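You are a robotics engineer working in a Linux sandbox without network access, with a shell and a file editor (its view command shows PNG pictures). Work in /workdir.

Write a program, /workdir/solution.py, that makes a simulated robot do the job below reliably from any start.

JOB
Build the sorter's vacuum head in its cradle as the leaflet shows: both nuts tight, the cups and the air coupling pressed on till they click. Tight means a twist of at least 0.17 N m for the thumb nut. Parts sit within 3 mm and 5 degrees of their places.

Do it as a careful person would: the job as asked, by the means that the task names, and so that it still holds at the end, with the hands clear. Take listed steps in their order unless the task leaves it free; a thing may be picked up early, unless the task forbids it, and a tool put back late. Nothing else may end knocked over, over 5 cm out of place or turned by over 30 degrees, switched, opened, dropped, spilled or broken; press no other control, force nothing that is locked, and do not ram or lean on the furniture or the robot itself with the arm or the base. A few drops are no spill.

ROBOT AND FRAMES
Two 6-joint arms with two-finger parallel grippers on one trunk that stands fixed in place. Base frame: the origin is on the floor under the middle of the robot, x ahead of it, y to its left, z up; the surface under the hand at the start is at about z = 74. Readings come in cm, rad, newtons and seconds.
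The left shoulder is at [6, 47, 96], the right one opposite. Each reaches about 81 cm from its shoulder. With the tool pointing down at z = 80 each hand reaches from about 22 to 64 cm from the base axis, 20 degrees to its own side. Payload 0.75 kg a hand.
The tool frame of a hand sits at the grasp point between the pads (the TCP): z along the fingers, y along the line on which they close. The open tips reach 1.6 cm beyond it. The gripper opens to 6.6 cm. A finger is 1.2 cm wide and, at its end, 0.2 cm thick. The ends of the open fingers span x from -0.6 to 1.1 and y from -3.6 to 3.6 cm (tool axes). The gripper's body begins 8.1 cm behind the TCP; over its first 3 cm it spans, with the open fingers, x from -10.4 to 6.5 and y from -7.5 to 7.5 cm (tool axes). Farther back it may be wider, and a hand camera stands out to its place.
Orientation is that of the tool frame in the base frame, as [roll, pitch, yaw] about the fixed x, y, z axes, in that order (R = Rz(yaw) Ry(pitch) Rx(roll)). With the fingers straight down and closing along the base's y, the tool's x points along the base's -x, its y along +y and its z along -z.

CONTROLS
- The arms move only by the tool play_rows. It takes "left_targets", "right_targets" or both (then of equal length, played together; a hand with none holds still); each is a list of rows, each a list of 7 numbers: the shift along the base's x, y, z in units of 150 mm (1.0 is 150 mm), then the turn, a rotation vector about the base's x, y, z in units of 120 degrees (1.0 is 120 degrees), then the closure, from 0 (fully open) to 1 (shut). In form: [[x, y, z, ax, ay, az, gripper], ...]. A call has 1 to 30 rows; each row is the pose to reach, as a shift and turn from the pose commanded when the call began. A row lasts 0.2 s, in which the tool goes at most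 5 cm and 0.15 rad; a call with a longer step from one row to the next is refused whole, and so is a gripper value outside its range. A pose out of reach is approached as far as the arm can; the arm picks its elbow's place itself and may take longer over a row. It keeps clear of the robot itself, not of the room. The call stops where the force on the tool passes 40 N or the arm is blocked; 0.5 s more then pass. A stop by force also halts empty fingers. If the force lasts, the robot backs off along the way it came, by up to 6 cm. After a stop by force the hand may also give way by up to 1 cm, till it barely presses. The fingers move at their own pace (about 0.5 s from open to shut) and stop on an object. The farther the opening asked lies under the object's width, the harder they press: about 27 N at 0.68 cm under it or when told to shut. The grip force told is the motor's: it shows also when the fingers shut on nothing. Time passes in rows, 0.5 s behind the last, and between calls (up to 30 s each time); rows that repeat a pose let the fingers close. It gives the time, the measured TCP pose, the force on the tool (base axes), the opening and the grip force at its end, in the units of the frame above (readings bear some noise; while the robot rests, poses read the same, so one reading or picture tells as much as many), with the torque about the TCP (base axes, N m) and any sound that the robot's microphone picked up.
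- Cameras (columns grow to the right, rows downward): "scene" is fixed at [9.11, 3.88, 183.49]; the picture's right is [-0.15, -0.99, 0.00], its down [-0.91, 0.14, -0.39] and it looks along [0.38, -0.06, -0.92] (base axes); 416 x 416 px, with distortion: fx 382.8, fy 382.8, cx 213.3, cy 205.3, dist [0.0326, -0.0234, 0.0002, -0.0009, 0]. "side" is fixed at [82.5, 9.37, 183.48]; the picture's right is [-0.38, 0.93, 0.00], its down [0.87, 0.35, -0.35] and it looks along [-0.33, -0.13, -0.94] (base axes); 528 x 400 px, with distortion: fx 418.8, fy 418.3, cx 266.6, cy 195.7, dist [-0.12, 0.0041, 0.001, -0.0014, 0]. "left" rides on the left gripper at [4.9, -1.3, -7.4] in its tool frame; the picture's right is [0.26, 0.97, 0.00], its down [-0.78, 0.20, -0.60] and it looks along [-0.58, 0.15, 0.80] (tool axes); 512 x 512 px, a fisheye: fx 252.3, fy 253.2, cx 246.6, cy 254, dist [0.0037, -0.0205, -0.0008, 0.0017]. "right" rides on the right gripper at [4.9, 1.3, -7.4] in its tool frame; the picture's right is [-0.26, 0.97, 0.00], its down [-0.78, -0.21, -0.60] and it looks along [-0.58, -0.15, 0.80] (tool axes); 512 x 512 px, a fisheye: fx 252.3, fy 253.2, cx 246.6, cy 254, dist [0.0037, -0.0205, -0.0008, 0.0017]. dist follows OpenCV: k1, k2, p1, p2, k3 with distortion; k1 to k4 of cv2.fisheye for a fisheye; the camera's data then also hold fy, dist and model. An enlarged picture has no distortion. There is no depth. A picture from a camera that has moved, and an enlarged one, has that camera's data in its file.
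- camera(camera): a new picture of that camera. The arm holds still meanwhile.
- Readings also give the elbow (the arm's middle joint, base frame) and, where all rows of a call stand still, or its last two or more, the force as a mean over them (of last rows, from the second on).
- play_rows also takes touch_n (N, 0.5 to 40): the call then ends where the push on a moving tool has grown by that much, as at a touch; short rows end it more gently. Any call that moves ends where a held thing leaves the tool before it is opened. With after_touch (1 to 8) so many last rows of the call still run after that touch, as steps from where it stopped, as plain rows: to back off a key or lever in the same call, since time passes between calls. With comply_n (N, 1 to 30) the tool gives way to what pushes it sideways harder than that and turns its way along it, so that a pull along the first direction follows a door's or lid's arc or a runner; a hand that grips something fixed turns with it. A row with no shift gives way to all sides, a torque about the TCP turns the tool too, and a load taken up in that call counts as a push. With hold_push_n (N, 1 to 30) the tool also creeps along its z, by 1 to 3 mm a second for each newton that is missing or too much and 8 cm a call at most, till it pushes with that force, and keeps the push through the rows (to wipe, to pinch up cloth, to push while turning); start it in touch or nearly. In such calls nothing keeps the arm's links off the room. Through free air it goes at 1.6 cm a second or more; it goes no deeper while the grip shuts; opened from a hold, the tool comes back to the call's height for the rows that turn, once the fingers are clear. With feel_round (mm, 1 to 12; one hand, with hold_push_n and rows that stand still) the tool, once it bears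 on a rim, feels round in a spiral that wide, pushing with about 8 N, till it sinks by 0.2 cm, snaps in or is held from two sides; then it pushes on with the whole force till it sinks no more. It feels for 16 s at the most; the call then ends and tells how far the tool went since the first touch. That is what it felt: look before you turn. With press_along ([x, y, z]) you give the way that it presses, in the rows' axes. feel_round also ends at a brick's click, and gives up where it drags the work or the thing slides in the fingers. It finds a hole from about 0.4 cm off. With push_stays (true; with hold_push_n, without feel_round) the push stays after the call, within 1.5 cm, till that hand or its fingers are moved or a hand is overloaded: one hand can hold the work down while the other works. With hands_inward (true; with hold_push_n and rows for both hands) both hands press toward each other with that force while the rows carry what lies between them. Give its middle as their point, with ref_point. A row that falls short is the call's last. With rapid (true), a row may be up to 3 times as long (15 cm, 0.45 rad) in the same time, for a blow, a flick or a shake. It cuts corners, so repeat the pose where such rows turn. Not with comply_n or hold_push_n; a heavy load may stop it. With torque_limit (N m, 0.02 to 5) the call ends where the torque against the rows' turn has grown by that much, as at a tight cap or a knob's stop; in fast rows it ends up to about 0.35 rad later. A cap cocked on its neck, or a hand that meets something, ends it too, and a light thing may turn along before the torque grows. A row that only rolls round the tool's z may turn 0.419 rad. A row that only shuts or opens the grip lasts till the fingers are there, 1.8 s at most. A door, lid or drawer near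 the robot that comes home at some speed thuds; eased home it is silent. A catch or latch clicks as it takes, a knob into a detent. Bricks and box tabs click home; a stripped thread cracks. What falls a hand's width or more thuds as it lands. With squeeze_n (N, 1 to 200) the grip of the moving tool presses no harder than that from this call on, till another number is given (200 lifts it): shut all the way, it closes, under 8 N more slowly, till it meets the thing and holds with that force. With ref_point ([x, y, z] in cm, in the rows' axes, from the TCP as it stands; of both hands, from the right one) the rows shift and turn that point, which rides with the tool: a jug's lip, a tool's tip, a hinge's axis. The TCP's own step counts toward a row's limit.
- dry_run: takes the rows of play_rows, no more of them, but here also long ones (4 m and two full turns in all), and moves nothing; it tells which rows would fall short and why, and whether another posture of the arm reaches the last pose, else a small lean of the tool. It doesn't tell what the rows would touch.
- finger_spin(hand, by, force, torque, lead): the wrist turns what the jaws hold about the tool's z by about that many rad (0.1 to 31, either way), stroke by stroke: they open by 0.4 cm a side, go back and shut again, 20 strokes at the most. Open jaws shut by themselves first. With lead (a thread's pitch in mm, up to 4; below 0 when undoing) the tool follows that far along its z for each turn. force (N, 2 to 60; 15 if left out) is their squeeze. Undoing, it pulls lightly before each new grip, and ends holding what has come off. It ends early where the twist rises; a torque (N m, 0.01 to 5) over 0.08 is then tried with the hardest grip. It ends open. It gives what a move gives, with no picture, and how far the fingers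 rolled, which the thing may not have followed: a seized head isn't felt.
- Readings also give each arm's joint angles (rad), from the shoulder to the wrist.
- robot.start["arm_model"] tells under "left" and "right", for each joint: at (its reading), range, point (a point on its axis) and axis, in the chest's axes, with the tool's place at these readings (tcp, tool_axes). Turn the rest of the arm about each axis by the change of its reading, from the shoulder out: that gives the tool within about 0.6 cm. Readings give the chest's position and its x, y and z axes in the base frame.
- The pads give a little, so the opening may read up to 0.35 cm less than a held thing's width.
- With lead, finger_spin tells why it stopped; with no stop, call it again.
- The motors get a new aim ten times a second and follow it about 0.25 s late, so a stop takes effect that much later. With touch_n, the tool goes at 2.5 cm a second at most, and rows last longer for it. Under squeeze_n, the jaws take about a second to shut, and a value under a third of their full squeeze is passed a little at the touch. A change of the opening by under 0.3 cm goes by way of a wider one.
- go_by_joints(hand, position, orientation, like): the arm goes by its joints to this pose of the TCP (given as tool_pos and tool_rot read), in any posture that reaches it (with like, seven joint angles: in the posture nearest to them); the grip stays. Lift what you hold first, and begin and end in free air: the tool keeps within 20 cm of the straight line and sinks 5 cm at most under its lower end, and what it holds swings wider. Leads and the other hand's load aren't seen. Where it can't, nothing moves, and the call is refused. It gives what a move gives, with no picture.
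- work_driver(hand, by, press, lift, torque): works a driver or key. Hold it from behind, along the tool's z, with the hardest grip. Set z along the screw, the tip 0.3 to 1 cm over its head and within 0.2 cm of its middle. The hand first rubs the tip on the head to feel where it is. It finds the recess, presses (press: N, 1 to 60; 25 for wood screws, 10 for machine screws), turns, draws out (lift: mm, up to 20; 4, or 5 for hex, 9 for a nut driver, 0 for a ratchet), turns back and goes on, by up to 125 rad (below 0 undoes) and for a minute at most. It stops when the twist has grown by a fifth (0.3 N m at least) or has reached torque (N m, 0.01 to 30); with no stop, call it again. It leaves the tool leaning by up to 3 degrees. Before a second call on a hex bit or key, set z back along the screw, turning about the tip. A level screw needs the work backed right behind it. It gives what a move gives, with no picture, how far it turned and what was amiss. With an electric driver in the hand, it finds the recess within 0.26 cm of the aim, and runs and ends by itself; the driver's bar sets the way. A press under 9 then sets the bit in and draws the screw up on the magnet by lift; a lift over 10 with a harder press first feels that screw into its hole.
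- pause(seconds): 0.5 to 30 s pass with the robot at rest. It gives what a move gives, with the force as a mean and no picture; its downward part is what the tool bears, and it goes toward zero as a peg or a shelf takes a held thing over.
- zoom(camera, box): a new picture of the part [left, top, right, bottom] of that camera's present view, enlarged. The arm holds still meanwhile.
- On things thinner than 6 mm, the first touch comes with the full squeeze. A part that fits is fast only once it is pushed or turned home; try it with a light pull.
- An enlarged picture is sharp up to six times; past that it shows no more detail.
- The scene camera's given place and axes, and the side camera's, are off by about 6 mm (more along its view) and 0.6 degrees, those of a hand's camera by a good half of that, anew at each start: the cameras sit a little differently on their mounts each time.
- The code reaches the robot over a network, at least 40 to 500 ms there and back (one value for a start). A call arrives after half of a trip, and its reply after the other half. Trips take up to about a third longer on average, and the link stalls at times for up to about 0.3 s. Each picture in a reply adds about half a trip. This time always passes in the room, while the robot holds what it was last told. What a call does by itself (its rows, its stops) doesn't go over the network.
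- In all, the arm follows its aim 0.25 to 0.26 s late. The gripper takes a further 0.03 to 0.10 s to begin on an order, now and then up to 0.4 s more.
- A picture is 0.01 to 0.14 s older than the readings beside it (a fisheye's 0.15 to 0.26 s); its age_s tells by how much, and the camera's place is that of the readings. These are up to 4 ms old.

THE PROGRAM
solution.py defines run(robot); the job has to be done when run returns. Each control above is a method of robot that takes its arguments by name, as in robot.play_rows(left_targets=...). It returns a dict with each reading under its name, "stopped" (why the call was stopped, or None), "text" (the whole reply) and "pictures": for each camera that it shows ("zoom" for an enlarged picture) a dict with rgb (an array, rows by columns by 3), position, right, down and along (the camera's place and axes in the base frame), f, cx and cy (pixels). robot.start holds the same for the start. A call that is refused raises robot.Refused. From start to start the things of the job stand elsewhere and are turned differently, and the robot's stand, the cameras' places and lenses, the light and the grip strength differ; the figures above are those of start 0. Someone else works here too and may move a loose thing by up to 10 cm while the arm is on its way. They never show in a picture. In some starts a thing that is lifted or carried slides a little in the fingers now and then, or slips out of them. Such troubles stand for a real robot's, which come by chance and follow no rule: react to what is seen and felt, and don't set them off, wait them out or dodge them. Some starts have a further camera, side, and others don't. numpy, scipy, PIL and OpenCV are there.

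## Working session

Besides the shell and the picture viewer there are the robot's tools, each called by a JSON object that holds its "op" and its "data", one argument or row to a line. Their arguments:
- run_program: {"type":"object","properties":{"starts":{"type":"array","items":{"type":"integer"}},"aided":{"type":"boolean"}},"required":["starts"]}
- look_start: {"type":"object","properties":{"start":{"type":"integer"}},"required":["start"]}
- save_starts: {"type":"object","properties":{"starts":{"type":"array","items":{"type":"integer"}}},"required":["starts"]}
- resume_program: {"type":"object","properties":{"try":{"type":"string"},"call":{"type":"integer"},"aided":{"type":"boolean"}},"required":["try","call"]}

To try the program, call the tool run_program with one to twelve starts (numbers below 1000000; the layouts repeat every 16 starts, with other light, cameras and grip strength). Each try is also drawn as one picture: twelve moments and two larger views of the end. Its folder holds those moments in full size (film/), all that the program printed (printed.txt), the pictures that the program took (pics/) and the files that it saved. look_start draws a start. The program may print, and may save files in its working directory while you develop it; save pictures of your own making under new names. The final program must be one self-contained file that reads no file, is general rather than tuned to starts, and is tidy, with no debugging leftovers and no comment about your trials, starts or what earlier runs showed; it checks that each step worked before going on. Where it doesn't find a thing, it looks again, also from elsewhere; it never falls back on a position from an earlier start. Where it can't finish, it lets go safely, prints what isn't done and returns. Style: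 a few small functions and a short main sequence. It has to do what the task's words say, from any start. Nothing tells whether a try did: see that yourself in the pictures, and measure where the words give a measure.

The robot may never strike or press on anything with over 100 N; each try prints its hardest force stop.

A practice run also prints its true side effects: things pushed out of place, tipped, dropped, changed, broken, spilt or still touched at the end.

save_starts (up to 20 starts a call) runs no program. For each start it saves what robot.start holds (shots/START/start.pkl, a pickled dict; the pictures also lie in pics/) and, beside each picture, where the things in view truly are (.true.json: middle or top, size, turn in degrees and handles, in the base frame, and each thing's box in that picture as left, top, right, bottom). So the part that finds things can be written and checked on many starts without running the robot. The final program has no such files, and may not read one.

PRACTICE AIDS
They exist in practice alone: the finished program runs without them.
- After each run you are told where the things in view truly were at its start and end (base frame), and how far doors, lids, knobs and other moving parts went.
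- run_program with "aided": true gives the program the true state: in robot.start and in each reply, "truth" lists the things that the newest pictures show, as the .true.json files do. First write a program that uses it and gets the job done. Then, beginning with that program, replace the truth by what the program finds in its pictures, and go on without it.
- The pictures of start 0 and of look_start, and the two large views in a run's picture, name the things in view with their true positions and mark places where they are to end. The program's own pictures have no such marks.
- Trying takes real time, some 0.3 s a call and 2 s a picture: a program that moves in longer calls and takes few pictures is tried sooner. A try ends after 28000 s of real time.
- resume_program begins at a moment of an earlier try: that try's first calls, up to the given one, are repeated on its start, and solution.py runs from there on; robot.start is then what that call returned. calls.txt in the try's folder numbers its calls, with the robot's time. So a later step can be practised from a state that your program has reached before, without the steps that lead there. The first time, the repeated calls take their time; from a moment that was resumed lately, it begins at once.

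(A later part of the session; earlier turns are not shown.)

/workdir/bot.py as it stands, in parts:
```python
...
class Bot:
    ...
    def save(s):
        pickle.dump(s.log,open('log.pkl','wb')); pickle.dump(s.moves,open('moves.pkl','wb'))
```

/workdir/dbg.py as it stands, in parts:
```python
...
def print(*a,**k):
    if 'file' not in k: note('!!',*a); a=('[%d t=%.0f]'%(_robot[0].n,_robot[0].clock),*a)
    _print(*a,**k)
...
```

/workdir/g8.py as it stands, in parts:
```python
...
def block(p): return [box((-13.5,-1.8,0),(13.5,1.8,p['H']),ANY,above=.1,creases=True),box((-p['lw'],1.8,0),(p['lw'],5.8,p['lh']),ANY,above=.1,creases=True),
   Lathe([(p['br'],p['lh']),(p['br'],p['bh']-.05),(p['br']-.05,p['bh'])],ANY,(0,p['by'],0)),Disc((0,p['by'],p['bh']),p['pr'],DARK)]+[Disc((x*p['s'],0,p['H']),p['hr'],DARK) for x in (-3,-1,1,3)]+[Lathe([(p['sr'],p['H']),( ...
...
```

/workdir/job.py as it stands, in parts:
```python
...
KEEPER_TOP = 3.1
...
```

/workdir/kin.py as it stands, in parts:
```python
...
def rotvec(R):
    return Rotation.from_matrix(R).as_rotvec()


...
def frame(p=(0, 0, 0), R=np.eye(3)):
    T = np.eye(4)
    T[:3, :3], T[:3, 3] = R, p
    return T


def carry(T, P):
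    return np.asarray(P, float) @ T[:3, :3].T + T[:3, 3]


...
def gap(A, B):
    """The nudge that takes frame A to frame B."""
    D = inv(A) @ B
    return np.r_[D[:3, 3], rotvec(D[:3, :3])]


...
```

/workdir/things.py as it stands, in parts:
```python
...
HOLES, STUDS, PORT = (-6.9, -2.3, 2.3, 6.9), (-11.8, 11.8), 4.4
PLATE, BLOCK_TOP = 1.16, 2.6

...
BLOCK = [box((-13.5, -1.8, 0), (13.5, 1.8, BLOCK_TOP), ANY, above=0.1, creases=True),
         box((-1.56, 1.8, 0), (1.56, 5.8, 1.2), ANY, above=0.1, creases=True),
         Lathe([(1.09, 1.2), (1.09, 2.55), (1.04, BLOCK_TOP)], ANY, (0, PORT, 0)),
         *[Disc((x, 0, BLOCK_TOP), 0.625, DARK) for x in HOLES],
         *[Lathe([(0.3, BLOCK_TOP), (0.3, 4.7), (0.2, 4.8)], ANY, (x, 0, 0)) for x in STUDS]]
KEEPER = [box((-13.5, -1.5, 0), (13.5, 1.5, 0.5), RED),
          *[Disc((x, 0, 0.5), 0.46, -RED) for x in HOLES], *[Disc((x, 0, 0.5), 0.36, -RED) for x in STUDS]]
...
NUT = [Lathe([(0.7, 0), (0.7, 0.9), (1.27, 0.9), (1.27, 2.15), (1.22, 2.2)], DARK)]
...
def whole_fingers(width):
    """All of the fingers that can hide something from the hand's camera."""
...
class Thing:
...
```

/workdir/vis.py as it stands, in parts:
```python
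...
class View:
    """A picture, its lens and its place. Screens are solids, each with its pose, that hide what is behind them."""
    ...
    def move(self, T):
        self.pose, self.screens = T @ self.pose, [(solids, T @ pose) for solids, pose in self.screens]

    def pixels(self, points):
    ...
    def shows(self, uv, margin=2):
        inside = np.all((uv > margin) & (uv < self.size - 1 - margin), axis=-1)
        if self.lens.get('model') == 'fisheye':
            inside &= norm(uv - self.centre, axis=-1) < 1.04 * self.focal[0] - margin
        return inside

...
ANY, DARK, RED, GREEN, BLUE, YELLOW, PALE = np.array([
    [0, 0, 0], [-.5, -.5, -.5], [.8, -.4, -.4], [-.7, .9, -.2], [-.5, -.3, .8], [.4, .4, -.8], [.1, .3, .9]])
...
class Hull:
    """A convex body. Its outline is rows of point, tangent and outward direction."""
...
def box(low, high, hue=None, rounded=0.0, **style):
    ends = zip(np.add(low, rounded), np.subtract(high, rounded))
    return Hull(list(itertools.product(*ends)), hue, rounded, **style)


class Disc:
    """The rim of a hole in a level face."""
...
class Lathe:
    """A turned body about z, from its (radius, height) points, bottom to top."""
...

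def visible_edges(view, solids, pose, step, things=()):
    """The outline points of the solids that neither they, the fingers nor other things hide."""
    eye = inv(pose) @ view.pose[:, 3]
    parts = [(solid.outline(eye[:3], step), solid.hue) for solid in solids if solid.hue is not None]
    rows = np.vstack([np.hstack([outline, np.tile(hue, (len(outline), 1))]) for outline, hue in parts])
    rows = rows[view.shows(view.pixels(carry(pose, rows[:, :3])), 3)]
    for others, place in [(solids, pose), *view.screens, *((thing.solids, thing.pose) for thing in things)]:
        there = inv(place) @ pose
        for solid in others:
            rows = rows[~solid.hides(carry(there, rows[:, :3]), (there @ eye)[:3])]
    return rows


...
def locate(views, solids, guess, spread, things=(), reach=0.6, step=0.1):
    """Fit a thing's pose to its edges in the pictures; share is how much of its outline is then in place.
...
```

View /tmp/m.png

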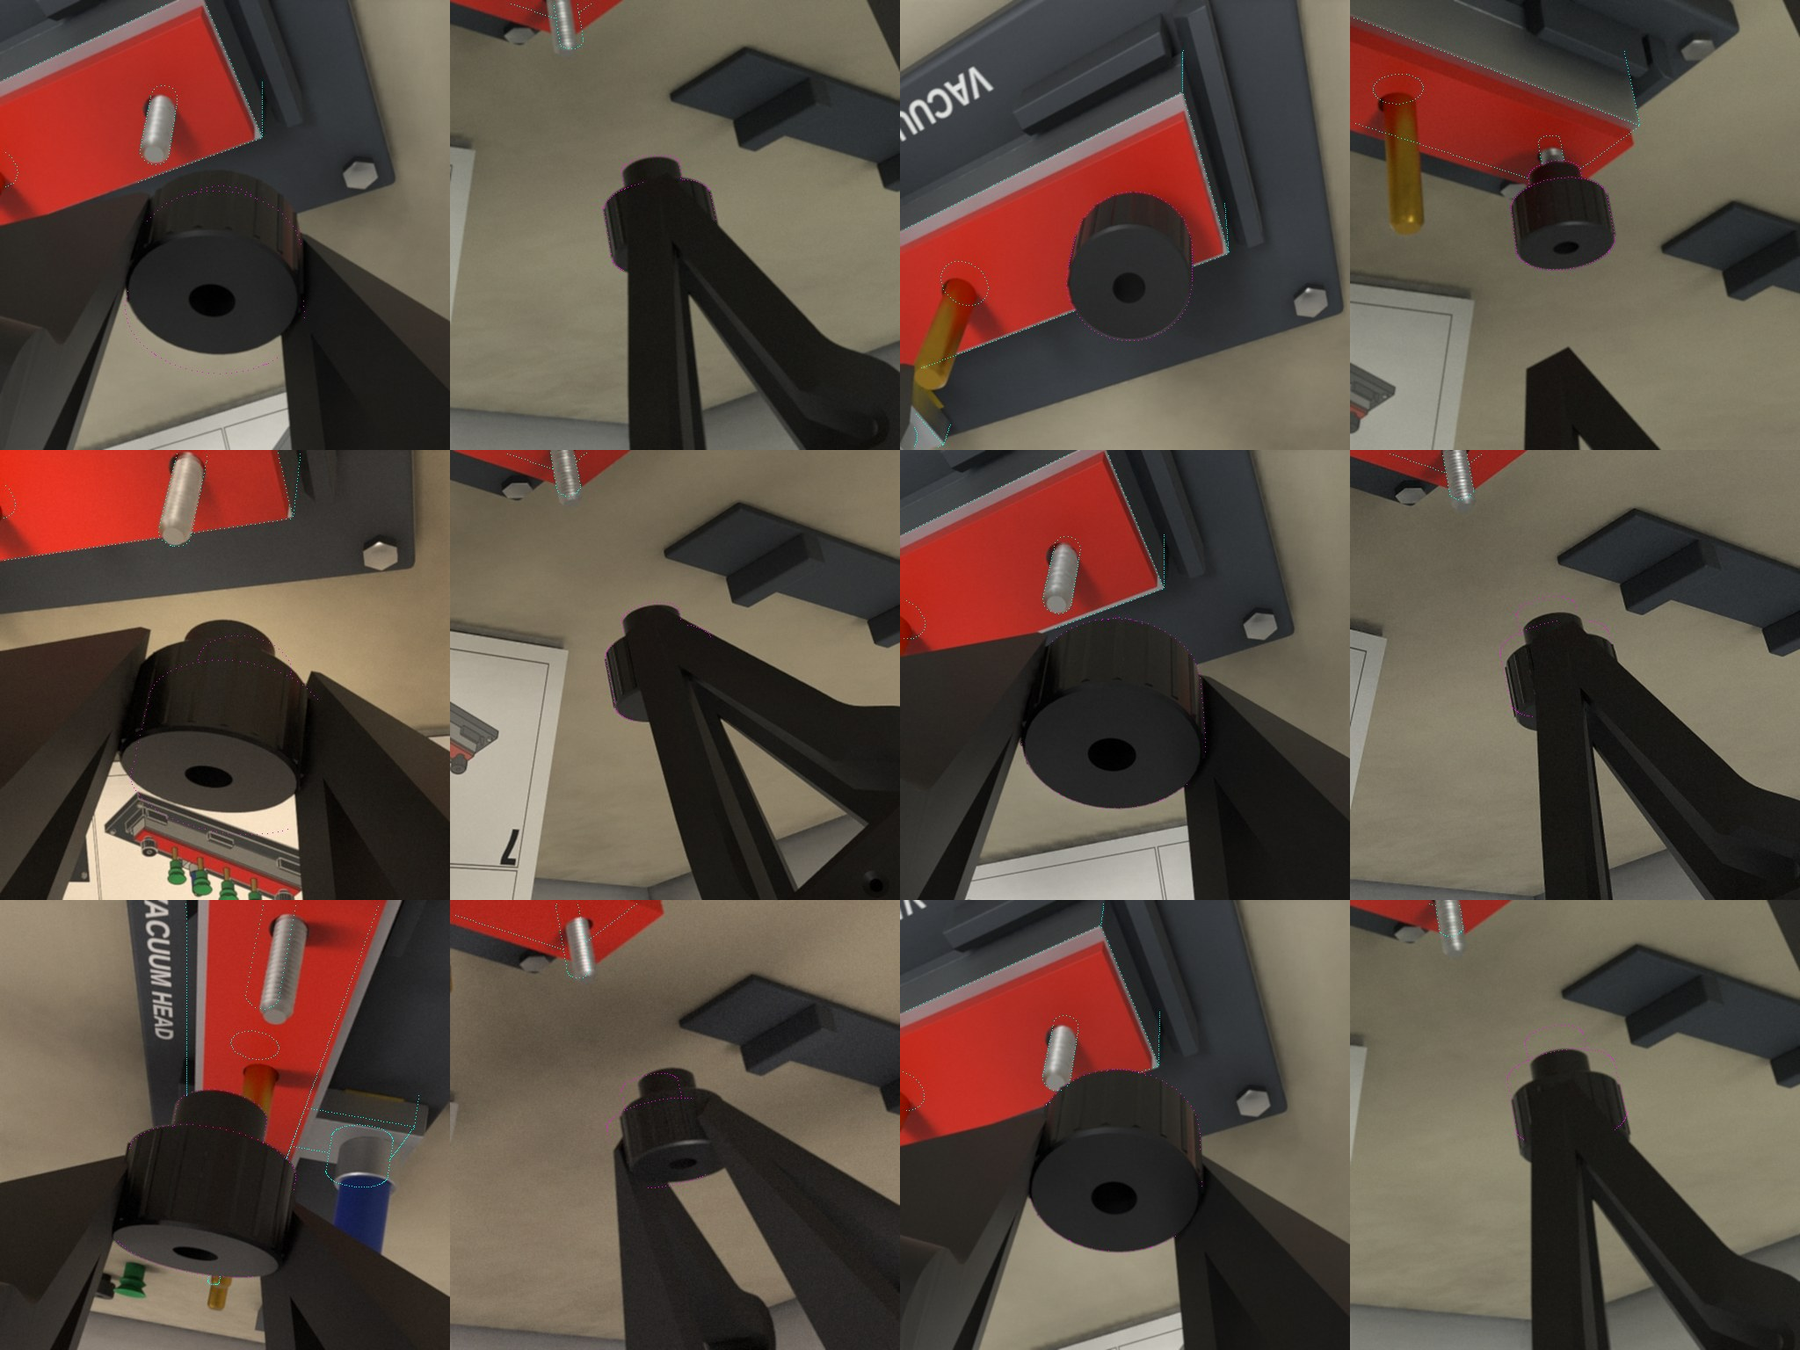

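```bash
cd /workdir && cp job.py old_job2.py && cp arm.py old_arm4.py && cat > off.py <<'EOF'
import pickle, glob, sys, os
src=''.join(open('/workdir/'+f).read() for f in ('kin.py','vis.py','things.py','see.py','arm.py','plan.py','job.py'))
exec('\n'.join(l for l in src.split('\n') if not l.endswith('#D')))
from PIL import Image
np.set_printoptions(precision=2,suppress=True,linewidth=170)
def show(x): return '[%s | %s]'%(' '.join('%.2f'%v for v in x[:3]),' '.join('%.1f'%v for v in np.degrees(x[3:])))
def wgap(A,B): return np.r_[B[:3,3]-A[:3,3],rotvec(B[:3,:3]@A[:3,:3].T)]
def load(f):
    D=pickle.load(open(f,'rb')); views=[]
    for d in D['views']:
        v=View({**d['lens'],'rgb':cv2.imdecode(d['png'],1)}); v.pose=d['pose']; v.table=d['table']; v.screens=[(whole_fingers(w),p) for w,p in d['screens']]; views.append(v)
    things=[]
    for n,p,fx in D['things']: things.append(Thing(n,p)); things[-1].fixed=fx
    return views,D['poses'],things
def draw(views,items,size=512):
    ims=[]
    for view in views:
        im=view.lens['rgb'].copy(); k0=size/im.shape[1]; im=cv2.resize(im,(size,size))
        for k,(solids,pose) in enumerate(items):
            rows=visible_edges(view,solids,pose,0.1 if view.focal[0]>500 else 0.3,[type('T',(),dict(solids=s,pose=p)) for s,p in items if s is not solids])
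            uv=view.pixels(carry(pose,rows[:,:3]))
            for u,v in (uv[view.shows(uv)]+.5)*k0-.5: im[int(round(v)),int(round(u))]=[(255,0,255),(0,255,255),(255,255,0),(255,128,0)][k%4]
        ims.append(im)
    return np.hstack(ims)
EOF
cat > k3.py <<'EOF'
exec(open('off.py').read())
fs=['runs/029_start0/o0265_measure.pkl','runs/029_start1/o0246_measure.pkl','runs/029_start2/o0275_measure.pkl','runs/029_start4/o0228_measure.pkl','runs/029_start5/o0331_measure.pkl']
def cham(c,b):
    pts=[(sx*(13.5-dx),sy*(1.5-dx),z) for sx in(1,-1) for sy in (1,-1) for dx,z in ((b,0),(0,b+1e-3),(0,0.5-c),(c,0.5))]
    return [Hull(pts,RED)]+KEEPER[1:]
for name,K in (('box',KEEPER),('c.1',cham(.1,0)),('c.1b',cham(.1,.1)),('c.15',cham(.15,0)),('c.15b',cham(.15,.15)),('r.15',[box((-13.5, -1.5, 0), (13.5, 1.5, 0.5), RED,0.15)]+KEEPER[1:]),('r.2',[box((-13.5, -1.5, 0), (13.5, 1.5, 0.5), RED,0.2)]+KEEPER[1:])):
    out=[]
    for f in fs:
        views,poses,things=load(f); block=[t for t in things if t.name=='block'][0]; seat=block.pose@frame((0,0,2.6))
        fix=locate(views,K,seat,[0.2,0.2,0.3,.04,.04,.005],[t for t in things if t.fixed and t.name in('stem','block','coupling')],0.35)
        g=gap(seat,fix.pose); out.append('%.2f z%.2f y%.2f r%.1f'%(fix.share,g[2],g[1],np.degrees(g[3])))
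    print(name,' | '.join(out))
ims=[]
for f in fs[:2]:
    views,poses,things=load(f); block=[t for t in things if t.name=='block'][0]
    ims.append(draw(views,[(KEEPER,block.pose@frame((0,0,2.6))),(BLOCK,block.pose)],900))
Image.fromarray(np.vstack(ims)).save('/tmp/m.png')
EOF
OMP_NUM_THREADS=1 python k3.py
```

```text
box 0.88 z-0.20 y-0.01 r-1.6 | 0.92 z-0.17 y-0.08 r0.1 | 0.89 z-0.18 y-0.02 r-1.1 | 0.88 z-0.20 y-0.02 r-0.7 | 0.86 z-0.14 y-0.04 r-1.8
c.1 0.89 z-0.14 y-0.01 r-1.2 | 0.92 z-0.09 y-0.08 r0.5 | 0.89 z-0.11 y-0.02 r-0.4 | 0.89 z-0.13 y-0.02 r-0.2 | 0.84 z-0.07 y-0.04 r-1.4
c.1b 0.89 z-0.14 y-0.01 r-1.2 | 0.92 z-0.09 y-0.07 r0.3 | 0.89 z-0.11 y-0.02 r-0.4 | 0.89 z-0.13 y-0.02 r-0.2 | 0.84 z-0.07 y-0.04 r-1.5
c.15 0.89 z-0.10 y-0.01 r-1.1 | 0.93 z-0.06 y-0.08 r0.8 | 0.89 z-0.08 y-0.02 r-0.2 | 0.90 z-0.09 y-0.02 r-0.1 | 0.84 z-0.04 y-0.03 r-1.3
c.15b 0.89 z-0.10 y-0.01 r-1.1 | 0.80 z-0.09 y-0.07 r2.0 | 0.74 z-0.10 y-0.02 r0.7 | 0.73 z-0.12 y-0.02 r1.0 | 0.69 z-0.05 y-0.04 r-0.4
r.15 0.89 z-0.13 y-0.01 r-1.4 | 0.92 z-0.09 y-0.08 r0.2 | 0.89 z-0.11 y-0.02 r-0.5 | 0.89 z-0.12 y-0.02 r-0.5 | 0.70 z-0.12 y-0.04 r0.4
r.2 0.88 z-0.10 y-0.01 r-1.3 | 0.93 z-0.07 y-0.08 r0.3 | 0.85 z-0.09 y-0.02 r-0.2 | 0.89 z-0.10 y-0.02 r-0.3 | 0.71 z-0.07 y-0.04 r-0.5
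```

View /tmp/m.png

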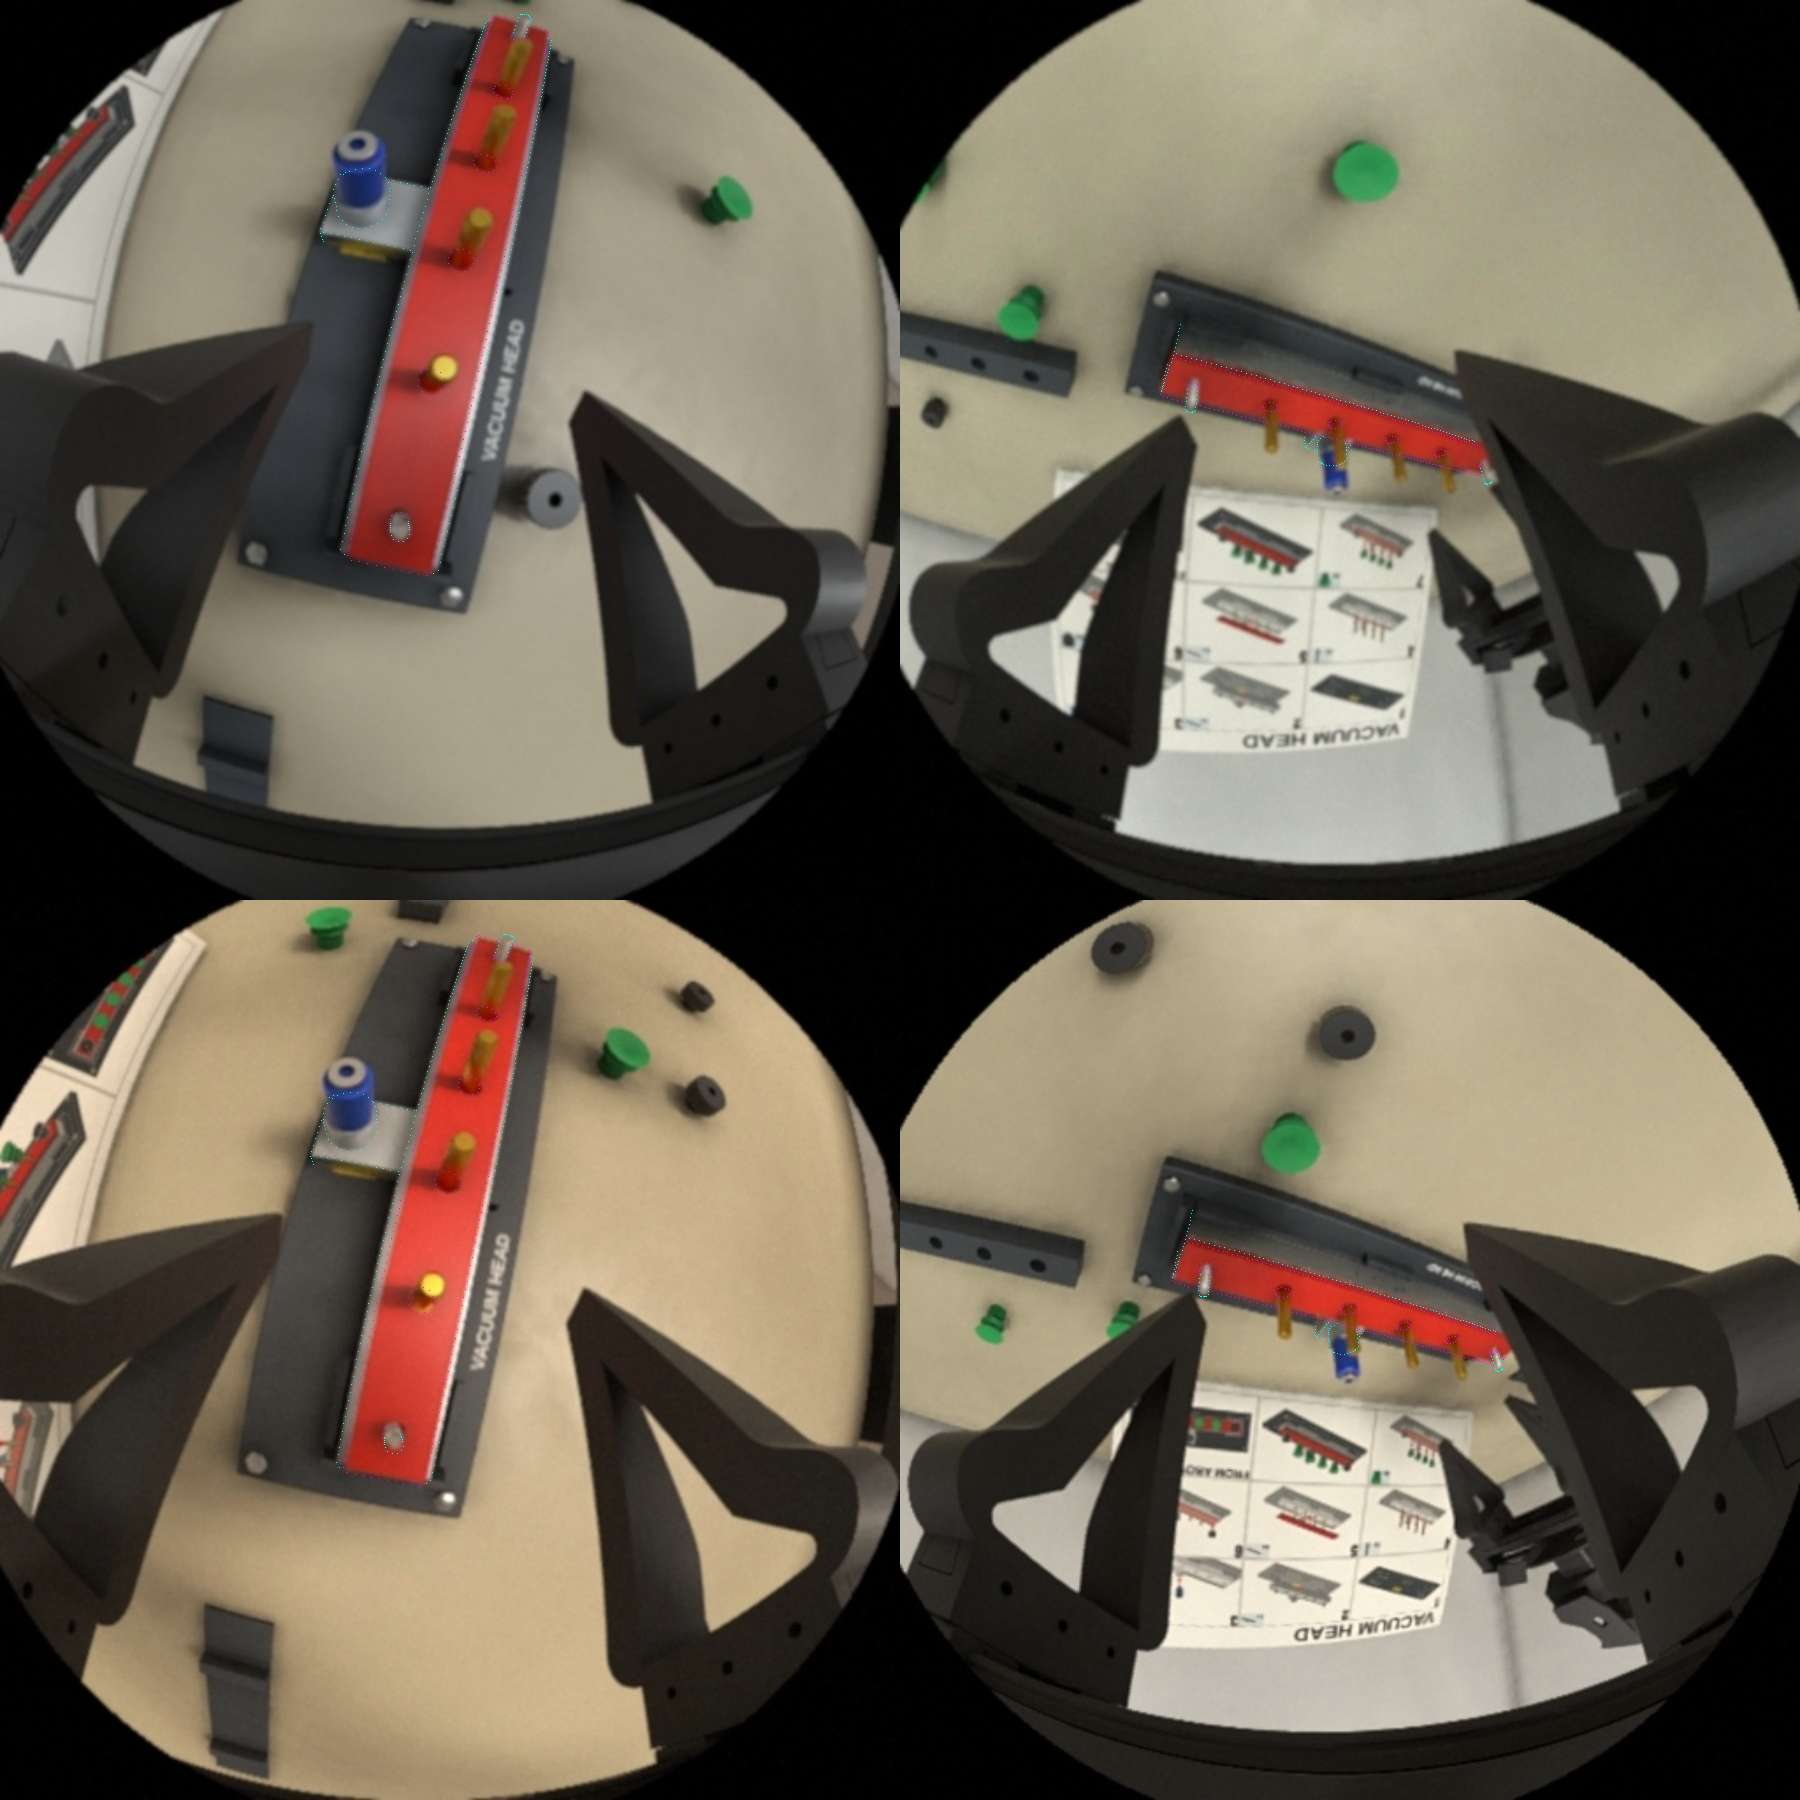

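```bash
cd /workdir && python - <<'EOF'
import re
s=open('vis.py').read()
s=s.replace('''def visible_edges(''','''class Placed:
    """A solid at a pose."""

    def __init__(self, solid, pose):
        self.solid, self.hue, self.pose, self.back = solid, solid.hue, pose, inv(pose)

    def hides(self, P, eye):
        return self.solid.hides(carry(self.back, P), carry(self.back, eye))

    def outline(self, eye, step):
        rows = self.solid.outline(carry(self.back, eye), step).reshape(-1, 3, 3) @ self.pose[:3, :3].T
        return rows.reshape(-1, 9) + np.r_[self.pose[:3, 3], np.zeros(6)]


def visible_edges(''',1)
open('vis.py','w').write(s)
s=open('things.py').read()
s=s.replace("KEEPER = [box((-13.5, -1.5, 0), (13.5, 1.5, 0.5), RED),","KEEPER = [Hull([(x * (13.5 - cut), y * (1.5 - cut), z) for x in (-1, 1) for y in (-1, 1)\n                for cut, z in ((0, 0), (0, 0.35), (0.15, 0.5))], RED),")
s=s.replace("PLATE, BLOCK_TOP = 1.16, 2.6","PLATE, BLOCK_TOP, KEEPER_TOP = 1.16, 2.6, 3.1")
open('things.py','w').write(s)
EOF
cat > k4.py <<'EOF'
exec(open('off.py').read())
import time
fs=['runs/029_start0/o0279_measure.pkl','runs/029_start0/o0385_measure.pkl','runs/029_start1/o0261_measure.pkl','runs/029_start4/o0261_measure.pkl','runs/029_start5/o0346_measure.pkl','runs/029_start0/o0367_measure.pkl','runs/029_start0/o0323_measure.pkl','runs/029_start0/o0375_measure.pkl']
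ims=[]
for f in fs:
    views,poses,things=load(f); t0=time.time()
    built=[t for t in things if t.fixed and t.name in('cradle','stem','block','coupling','keeper')]
    seat=frame(poses[0][:3,3]*[1,1,0]+[0,0,78.5])
    A=[Placed(s,inv(seat)@t.pose) for t in built for s in t.solids]
    out=[]
    for v in views:
        for r in (0.8,0.4):
            fx=locate([v],A,seat,[.3,.3,.3,.003,.003,.003],[Thing('nut',poses[0])],r,0.12); v.move(seat@inv(fx.pose))
        out.append('%.2f'%fx.share)
    fix=locate(views,NUT,poses[0],[.4,.4,.4,.06,.1,.005],built,1.0)
    print(f[5:],out,'%.2f'%fix.share,show(wgap(poses[0],fix.pose)),'%.1fs'%(time.time()-t0))
    ims.append(draw(views,[(NUT,fix.pose),(A,seat)],450))
Image.fromarray(np.vstack([np.hstack(ims[i:i+2]) for i in range(0,len(ims),2)])).save('/tmp/m.png')
EOF
OMP_NUM_THREADS=1 python k4.py
```

```text
029_start0/o0279_measure.pkl ['0.66', '0.44'] 0.37 [0.29 0.14 -0.13 | 3.8 -3.4 0.0] 0.8s
029_start0/o0385_measure.pkl ['0.54', '0.55'] 0.56 [0.03 0.01 0.01 | 0.6 -0.8 0.0] 0.9s
029_start1/o0261_measure.pkl ['0.51', '0.44'] 0.44 [-0.14 -0.19 -0.10 | 0.3 -0.9 0.0] 0.8s
029_start4/o0261_measure.pkl ['0.51', '0.68'] 0.42 [-0.11 0.03 0.04 | 3.8 -0.5 0.1] 0.8s
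029_start5/o0346_measure.pkl ['0.54', '0.43'] 0.43 [-0.29 0.02 -0.34 | 2.9 0.2 -0.0] 1.5s
029_start0/o0367_measure.pkl ['0.71', '0.46'] 0.42 [-0.04 -0.02 -0.12 | -1.2 2.0 -0.0] 0.8s
029_start0/o0323_measure.pkl ['0.69', '0.58'] 0.59 [0.01 0.06 -0.10 | 2.1 -0.1 0.0] 0.9s
029_start0/o0375_measure.pkl ['0.65', '0.47'] 0.28 [0.08 -0.02 -0.14 | 0.9 2.0 0.0] 0.9s
```

View /tmp/m.png

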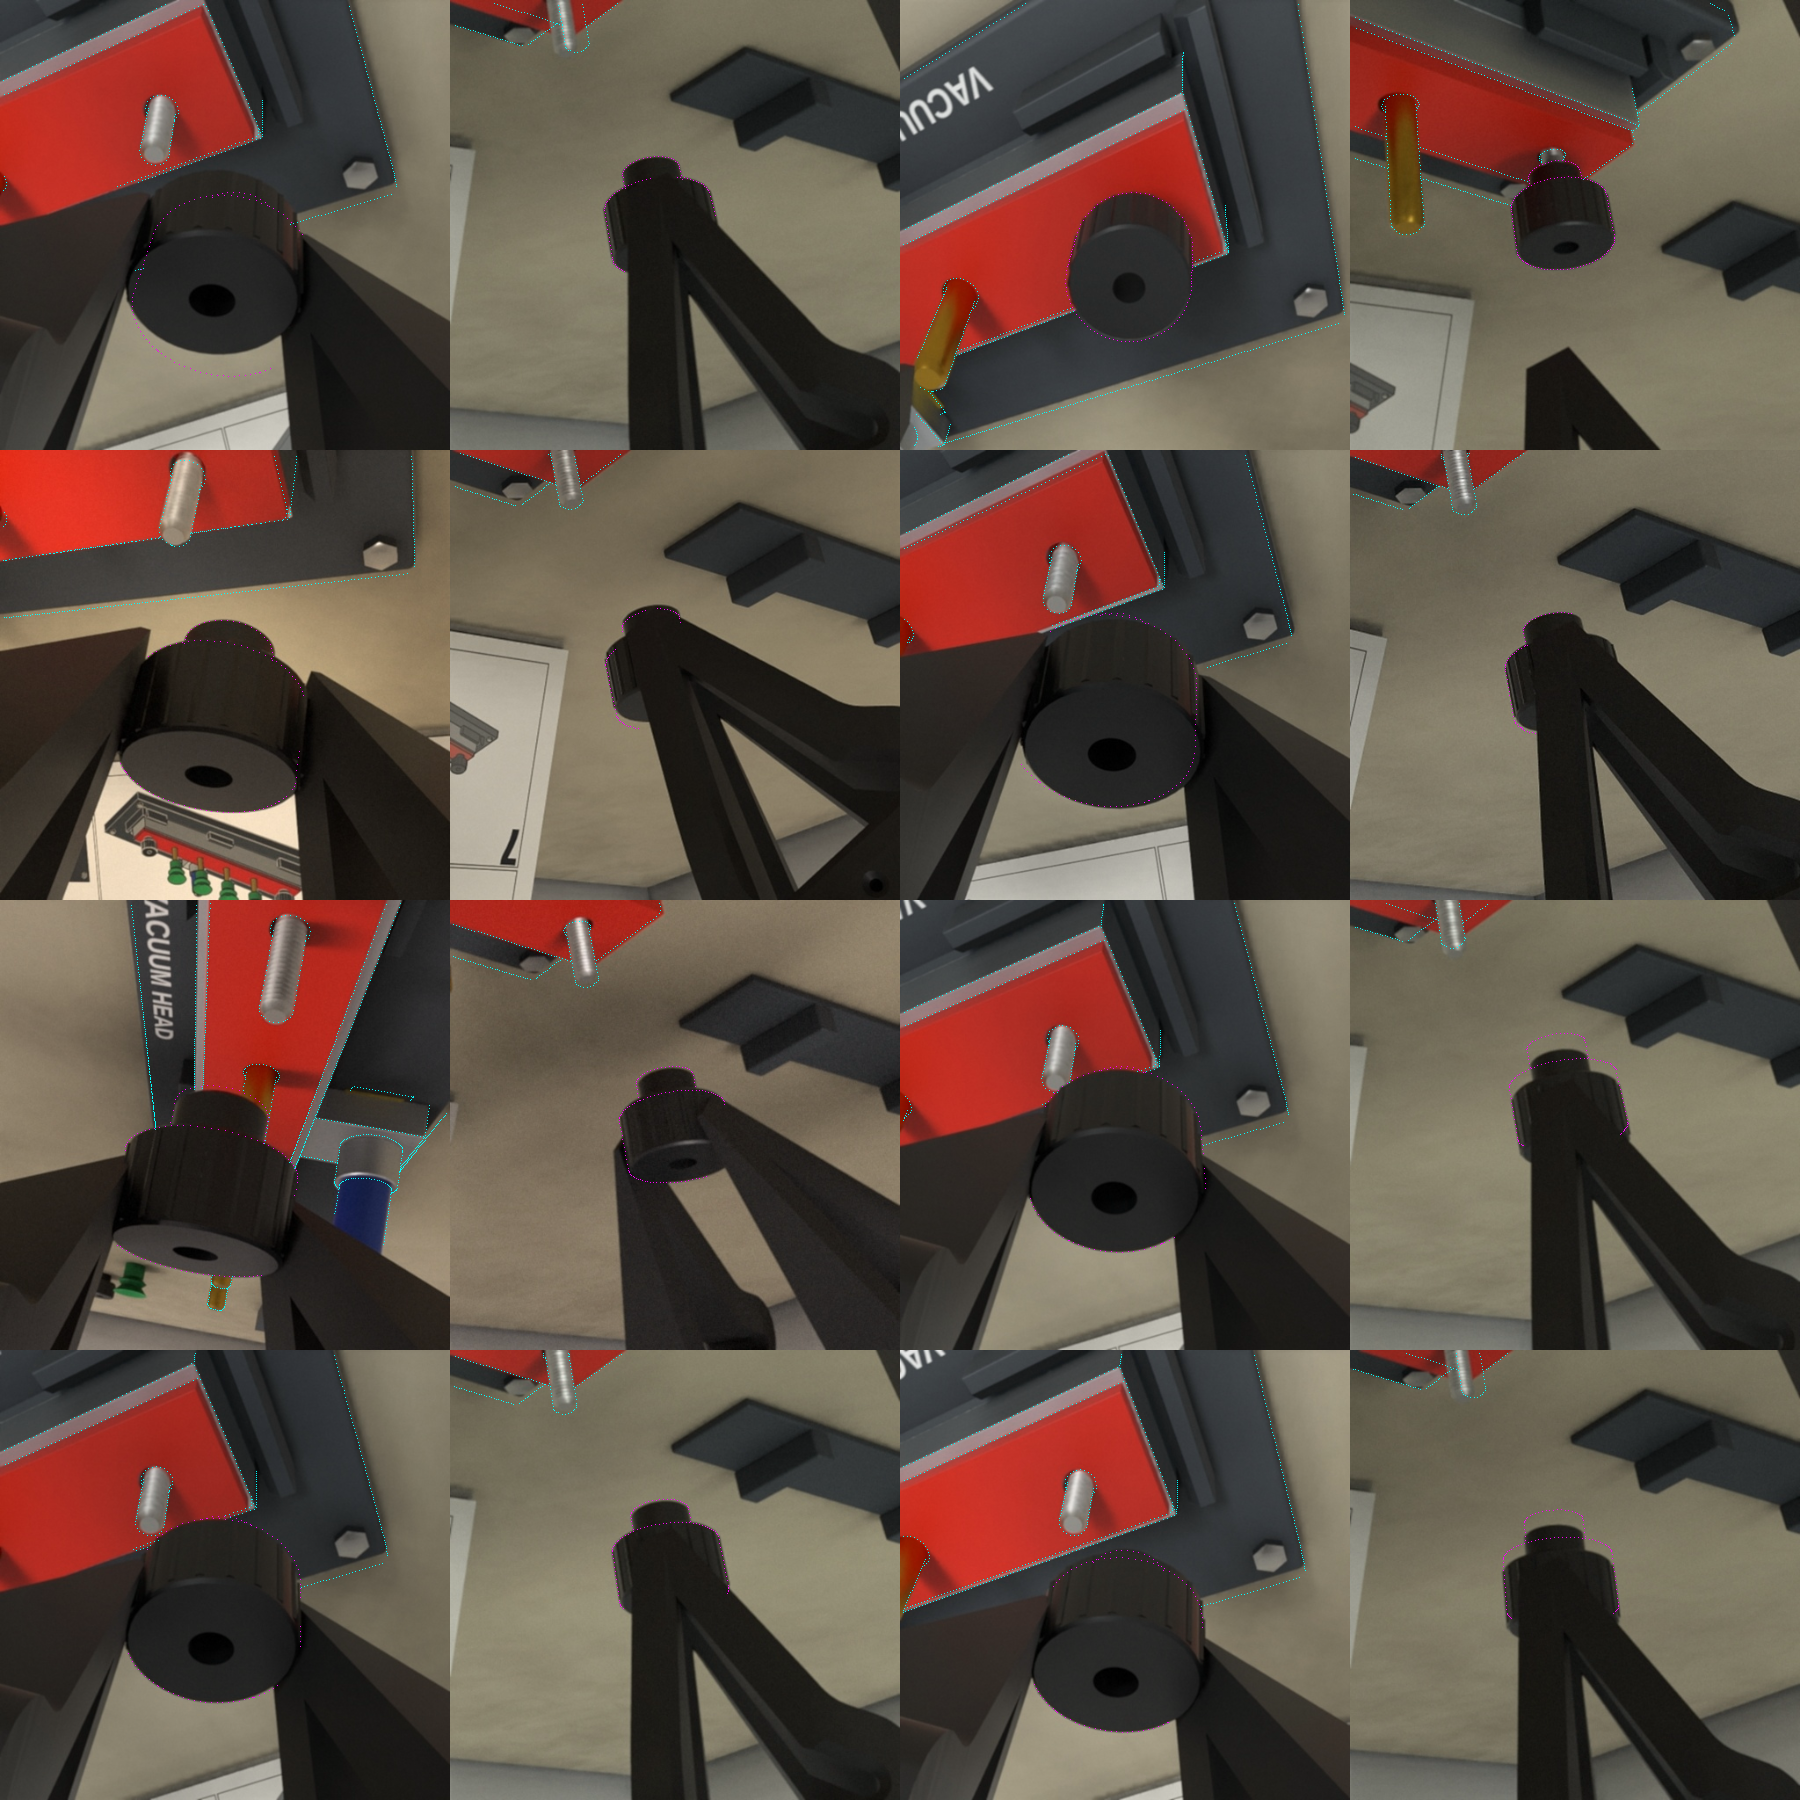

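```bash
cd /workdir && cat > k5.py <<'EOF'
exec(open('off.py').read())
fs=[]
for s in (0,1,2,4,5):
    for l in open(f'runs/029_start{s}/log.txt'):
        if 'inspect nut' in l: fs.append(f'runs/029_start{s}/o%04d_inspect.pkl'%int(l.split()[0]))
fs.append('runs/029_start0/o0385_measure.pkl')
D=[load(f) for f in fs]
def model(r=1.27,h=0.9,top=2.2,c=.05,hole=None,hub=.7,cb=0):
    m=[Lathe([(hub,0),(hub,h),(r-cb,h),(r,h+cb+1e-3),(r,top-c),(r-c,top)],DARK)]
    if hole: m+=[Disc((0,0,top),hole,DARK),Disc((0,0,0),hole,DARK)]
    return m
for kw in (dict(),dict(r=1.24),dict(r=1.21),dict(r=1.24,c=.1),dict(r=1.24,c=.1,cb=.1),dict(r=1.24,h=.8),dict(r=1.24,h=1.0),dict(r=1.24,hole=.30),dict(r=1.24,hole=.33),dict(r=1.24,hole=.36),dict(r=1.24,hub=.67),dict(r=1.24,hub=.73)):
    out=[]
    for views,poses,things in D:
        up=poses[0][2,:3]**2
        others=[t for t in things if norm(t.at-poses[0][:3,3])>2.5]
        fix=locate(views,model(**kw),poses[0],[*(0.7-0.6*up),*(0.004+0.1*up)],others,0.3); out.append(fix.share)
    print(kw,np.array(out),'%.3f'%np.mean(out))
ims=[draw(v[:1],[(model(r=1.24,hole=.33),p[0])],450) for v,p,t in D[:12]]
while len(ims)%4: ims.append(ims[0]*0)
Image.fromarray(np.vstack([np.hstack(ims[i:i+4]) for i in range(0,len(ims),4)])).save('/tmp/m.png')
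EOF
OMP_NUM_THREADS=1 python k5.py
```

```text
{} [0.65 0.68 0.67 0.92 0.87 0.78 0.67 0.75 0.63 0.44 0.57 0.77 0.76 0.8  0.51] 0.698
{'r': 1.24} [0.58 0.56 0.57 0.88 0.71 0.66 0.66 0.61 0.62 0.35 0.65 0.68 0.71 0.78 0.51] 0.635
{'r': 1.21} [0.36 0.51 0.38 0.71 0.62 0.44 0.56 0.5  0.69 0.34 0.59 0.42 0.53 0.67 0.38] 0.512
{'r': 1.24, 'c': 0.1} [0.59 0.57 0.6  0.97 0.82 0.38 0.63 0.53 0.62 0.27 0.68 0.7  0.75 0.76 0.5 ] 0.626
{'r': 1.24, 'c': 0.1, 'cb': 0.1} [0.53 0.67 0.58 0.84 0.88 0.41 0.51 0.47 0.62 0.38 0.63 0.75 0.8  0.56 0.46] 0.606
{'r': 1.24, 'h': 0.8} [0.56 0.56 0.56 0.69 0.71 0.59 0.74 0.66 0.78 0.52 0.64 0.69 0.64 0.64 0.54] 0.635
{'r': 1.24, 'h': 1.0} [0.68 0.71 0.67 0.9  0.87 0.76 0.44 0.41 0.65 0.3  0.64 0.72 0.93 0.72 0.51] 0.660
{'r': 1.24, 'hole': 0.3} [0.56 0.54 0.55 0.83 0.66 0.61 0.66 0.58 0.62 0.41 0.58 0.57 0.66 0.8  0.52] 0.610
{'r': 1.24, 'hole': 0.33} [0.64 0.64 0.65 0.9  0.76 0.69 0.7  0.62 0.63 0.42 0.6  0.73 0.77 0.81 0.52] 0.671
{'r': 1.24, 'hole': 0.36} [0.55 0.5  0.53 0.78 0.64 0.58 0.62 0.6  0.57 0.41 0.62 0.54 0.65 0.73 0.5 ] 0.587
{'r': 1.24, 'hub': 0.67} [0.58 0.56 0.57 0.89 0.71 0.66 0.66 0.63 0.68 0.34 0.61 0.68 0.71 0.82 0.56] 0.644
{'r': 1.24, 'hub': 0.73} [0.58 0.56 0.57 0.81 0.71 0.66 0.62 0.6  0.5  0.33 0.63 0.68 0.71 0.78 0.47] 0.615
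```

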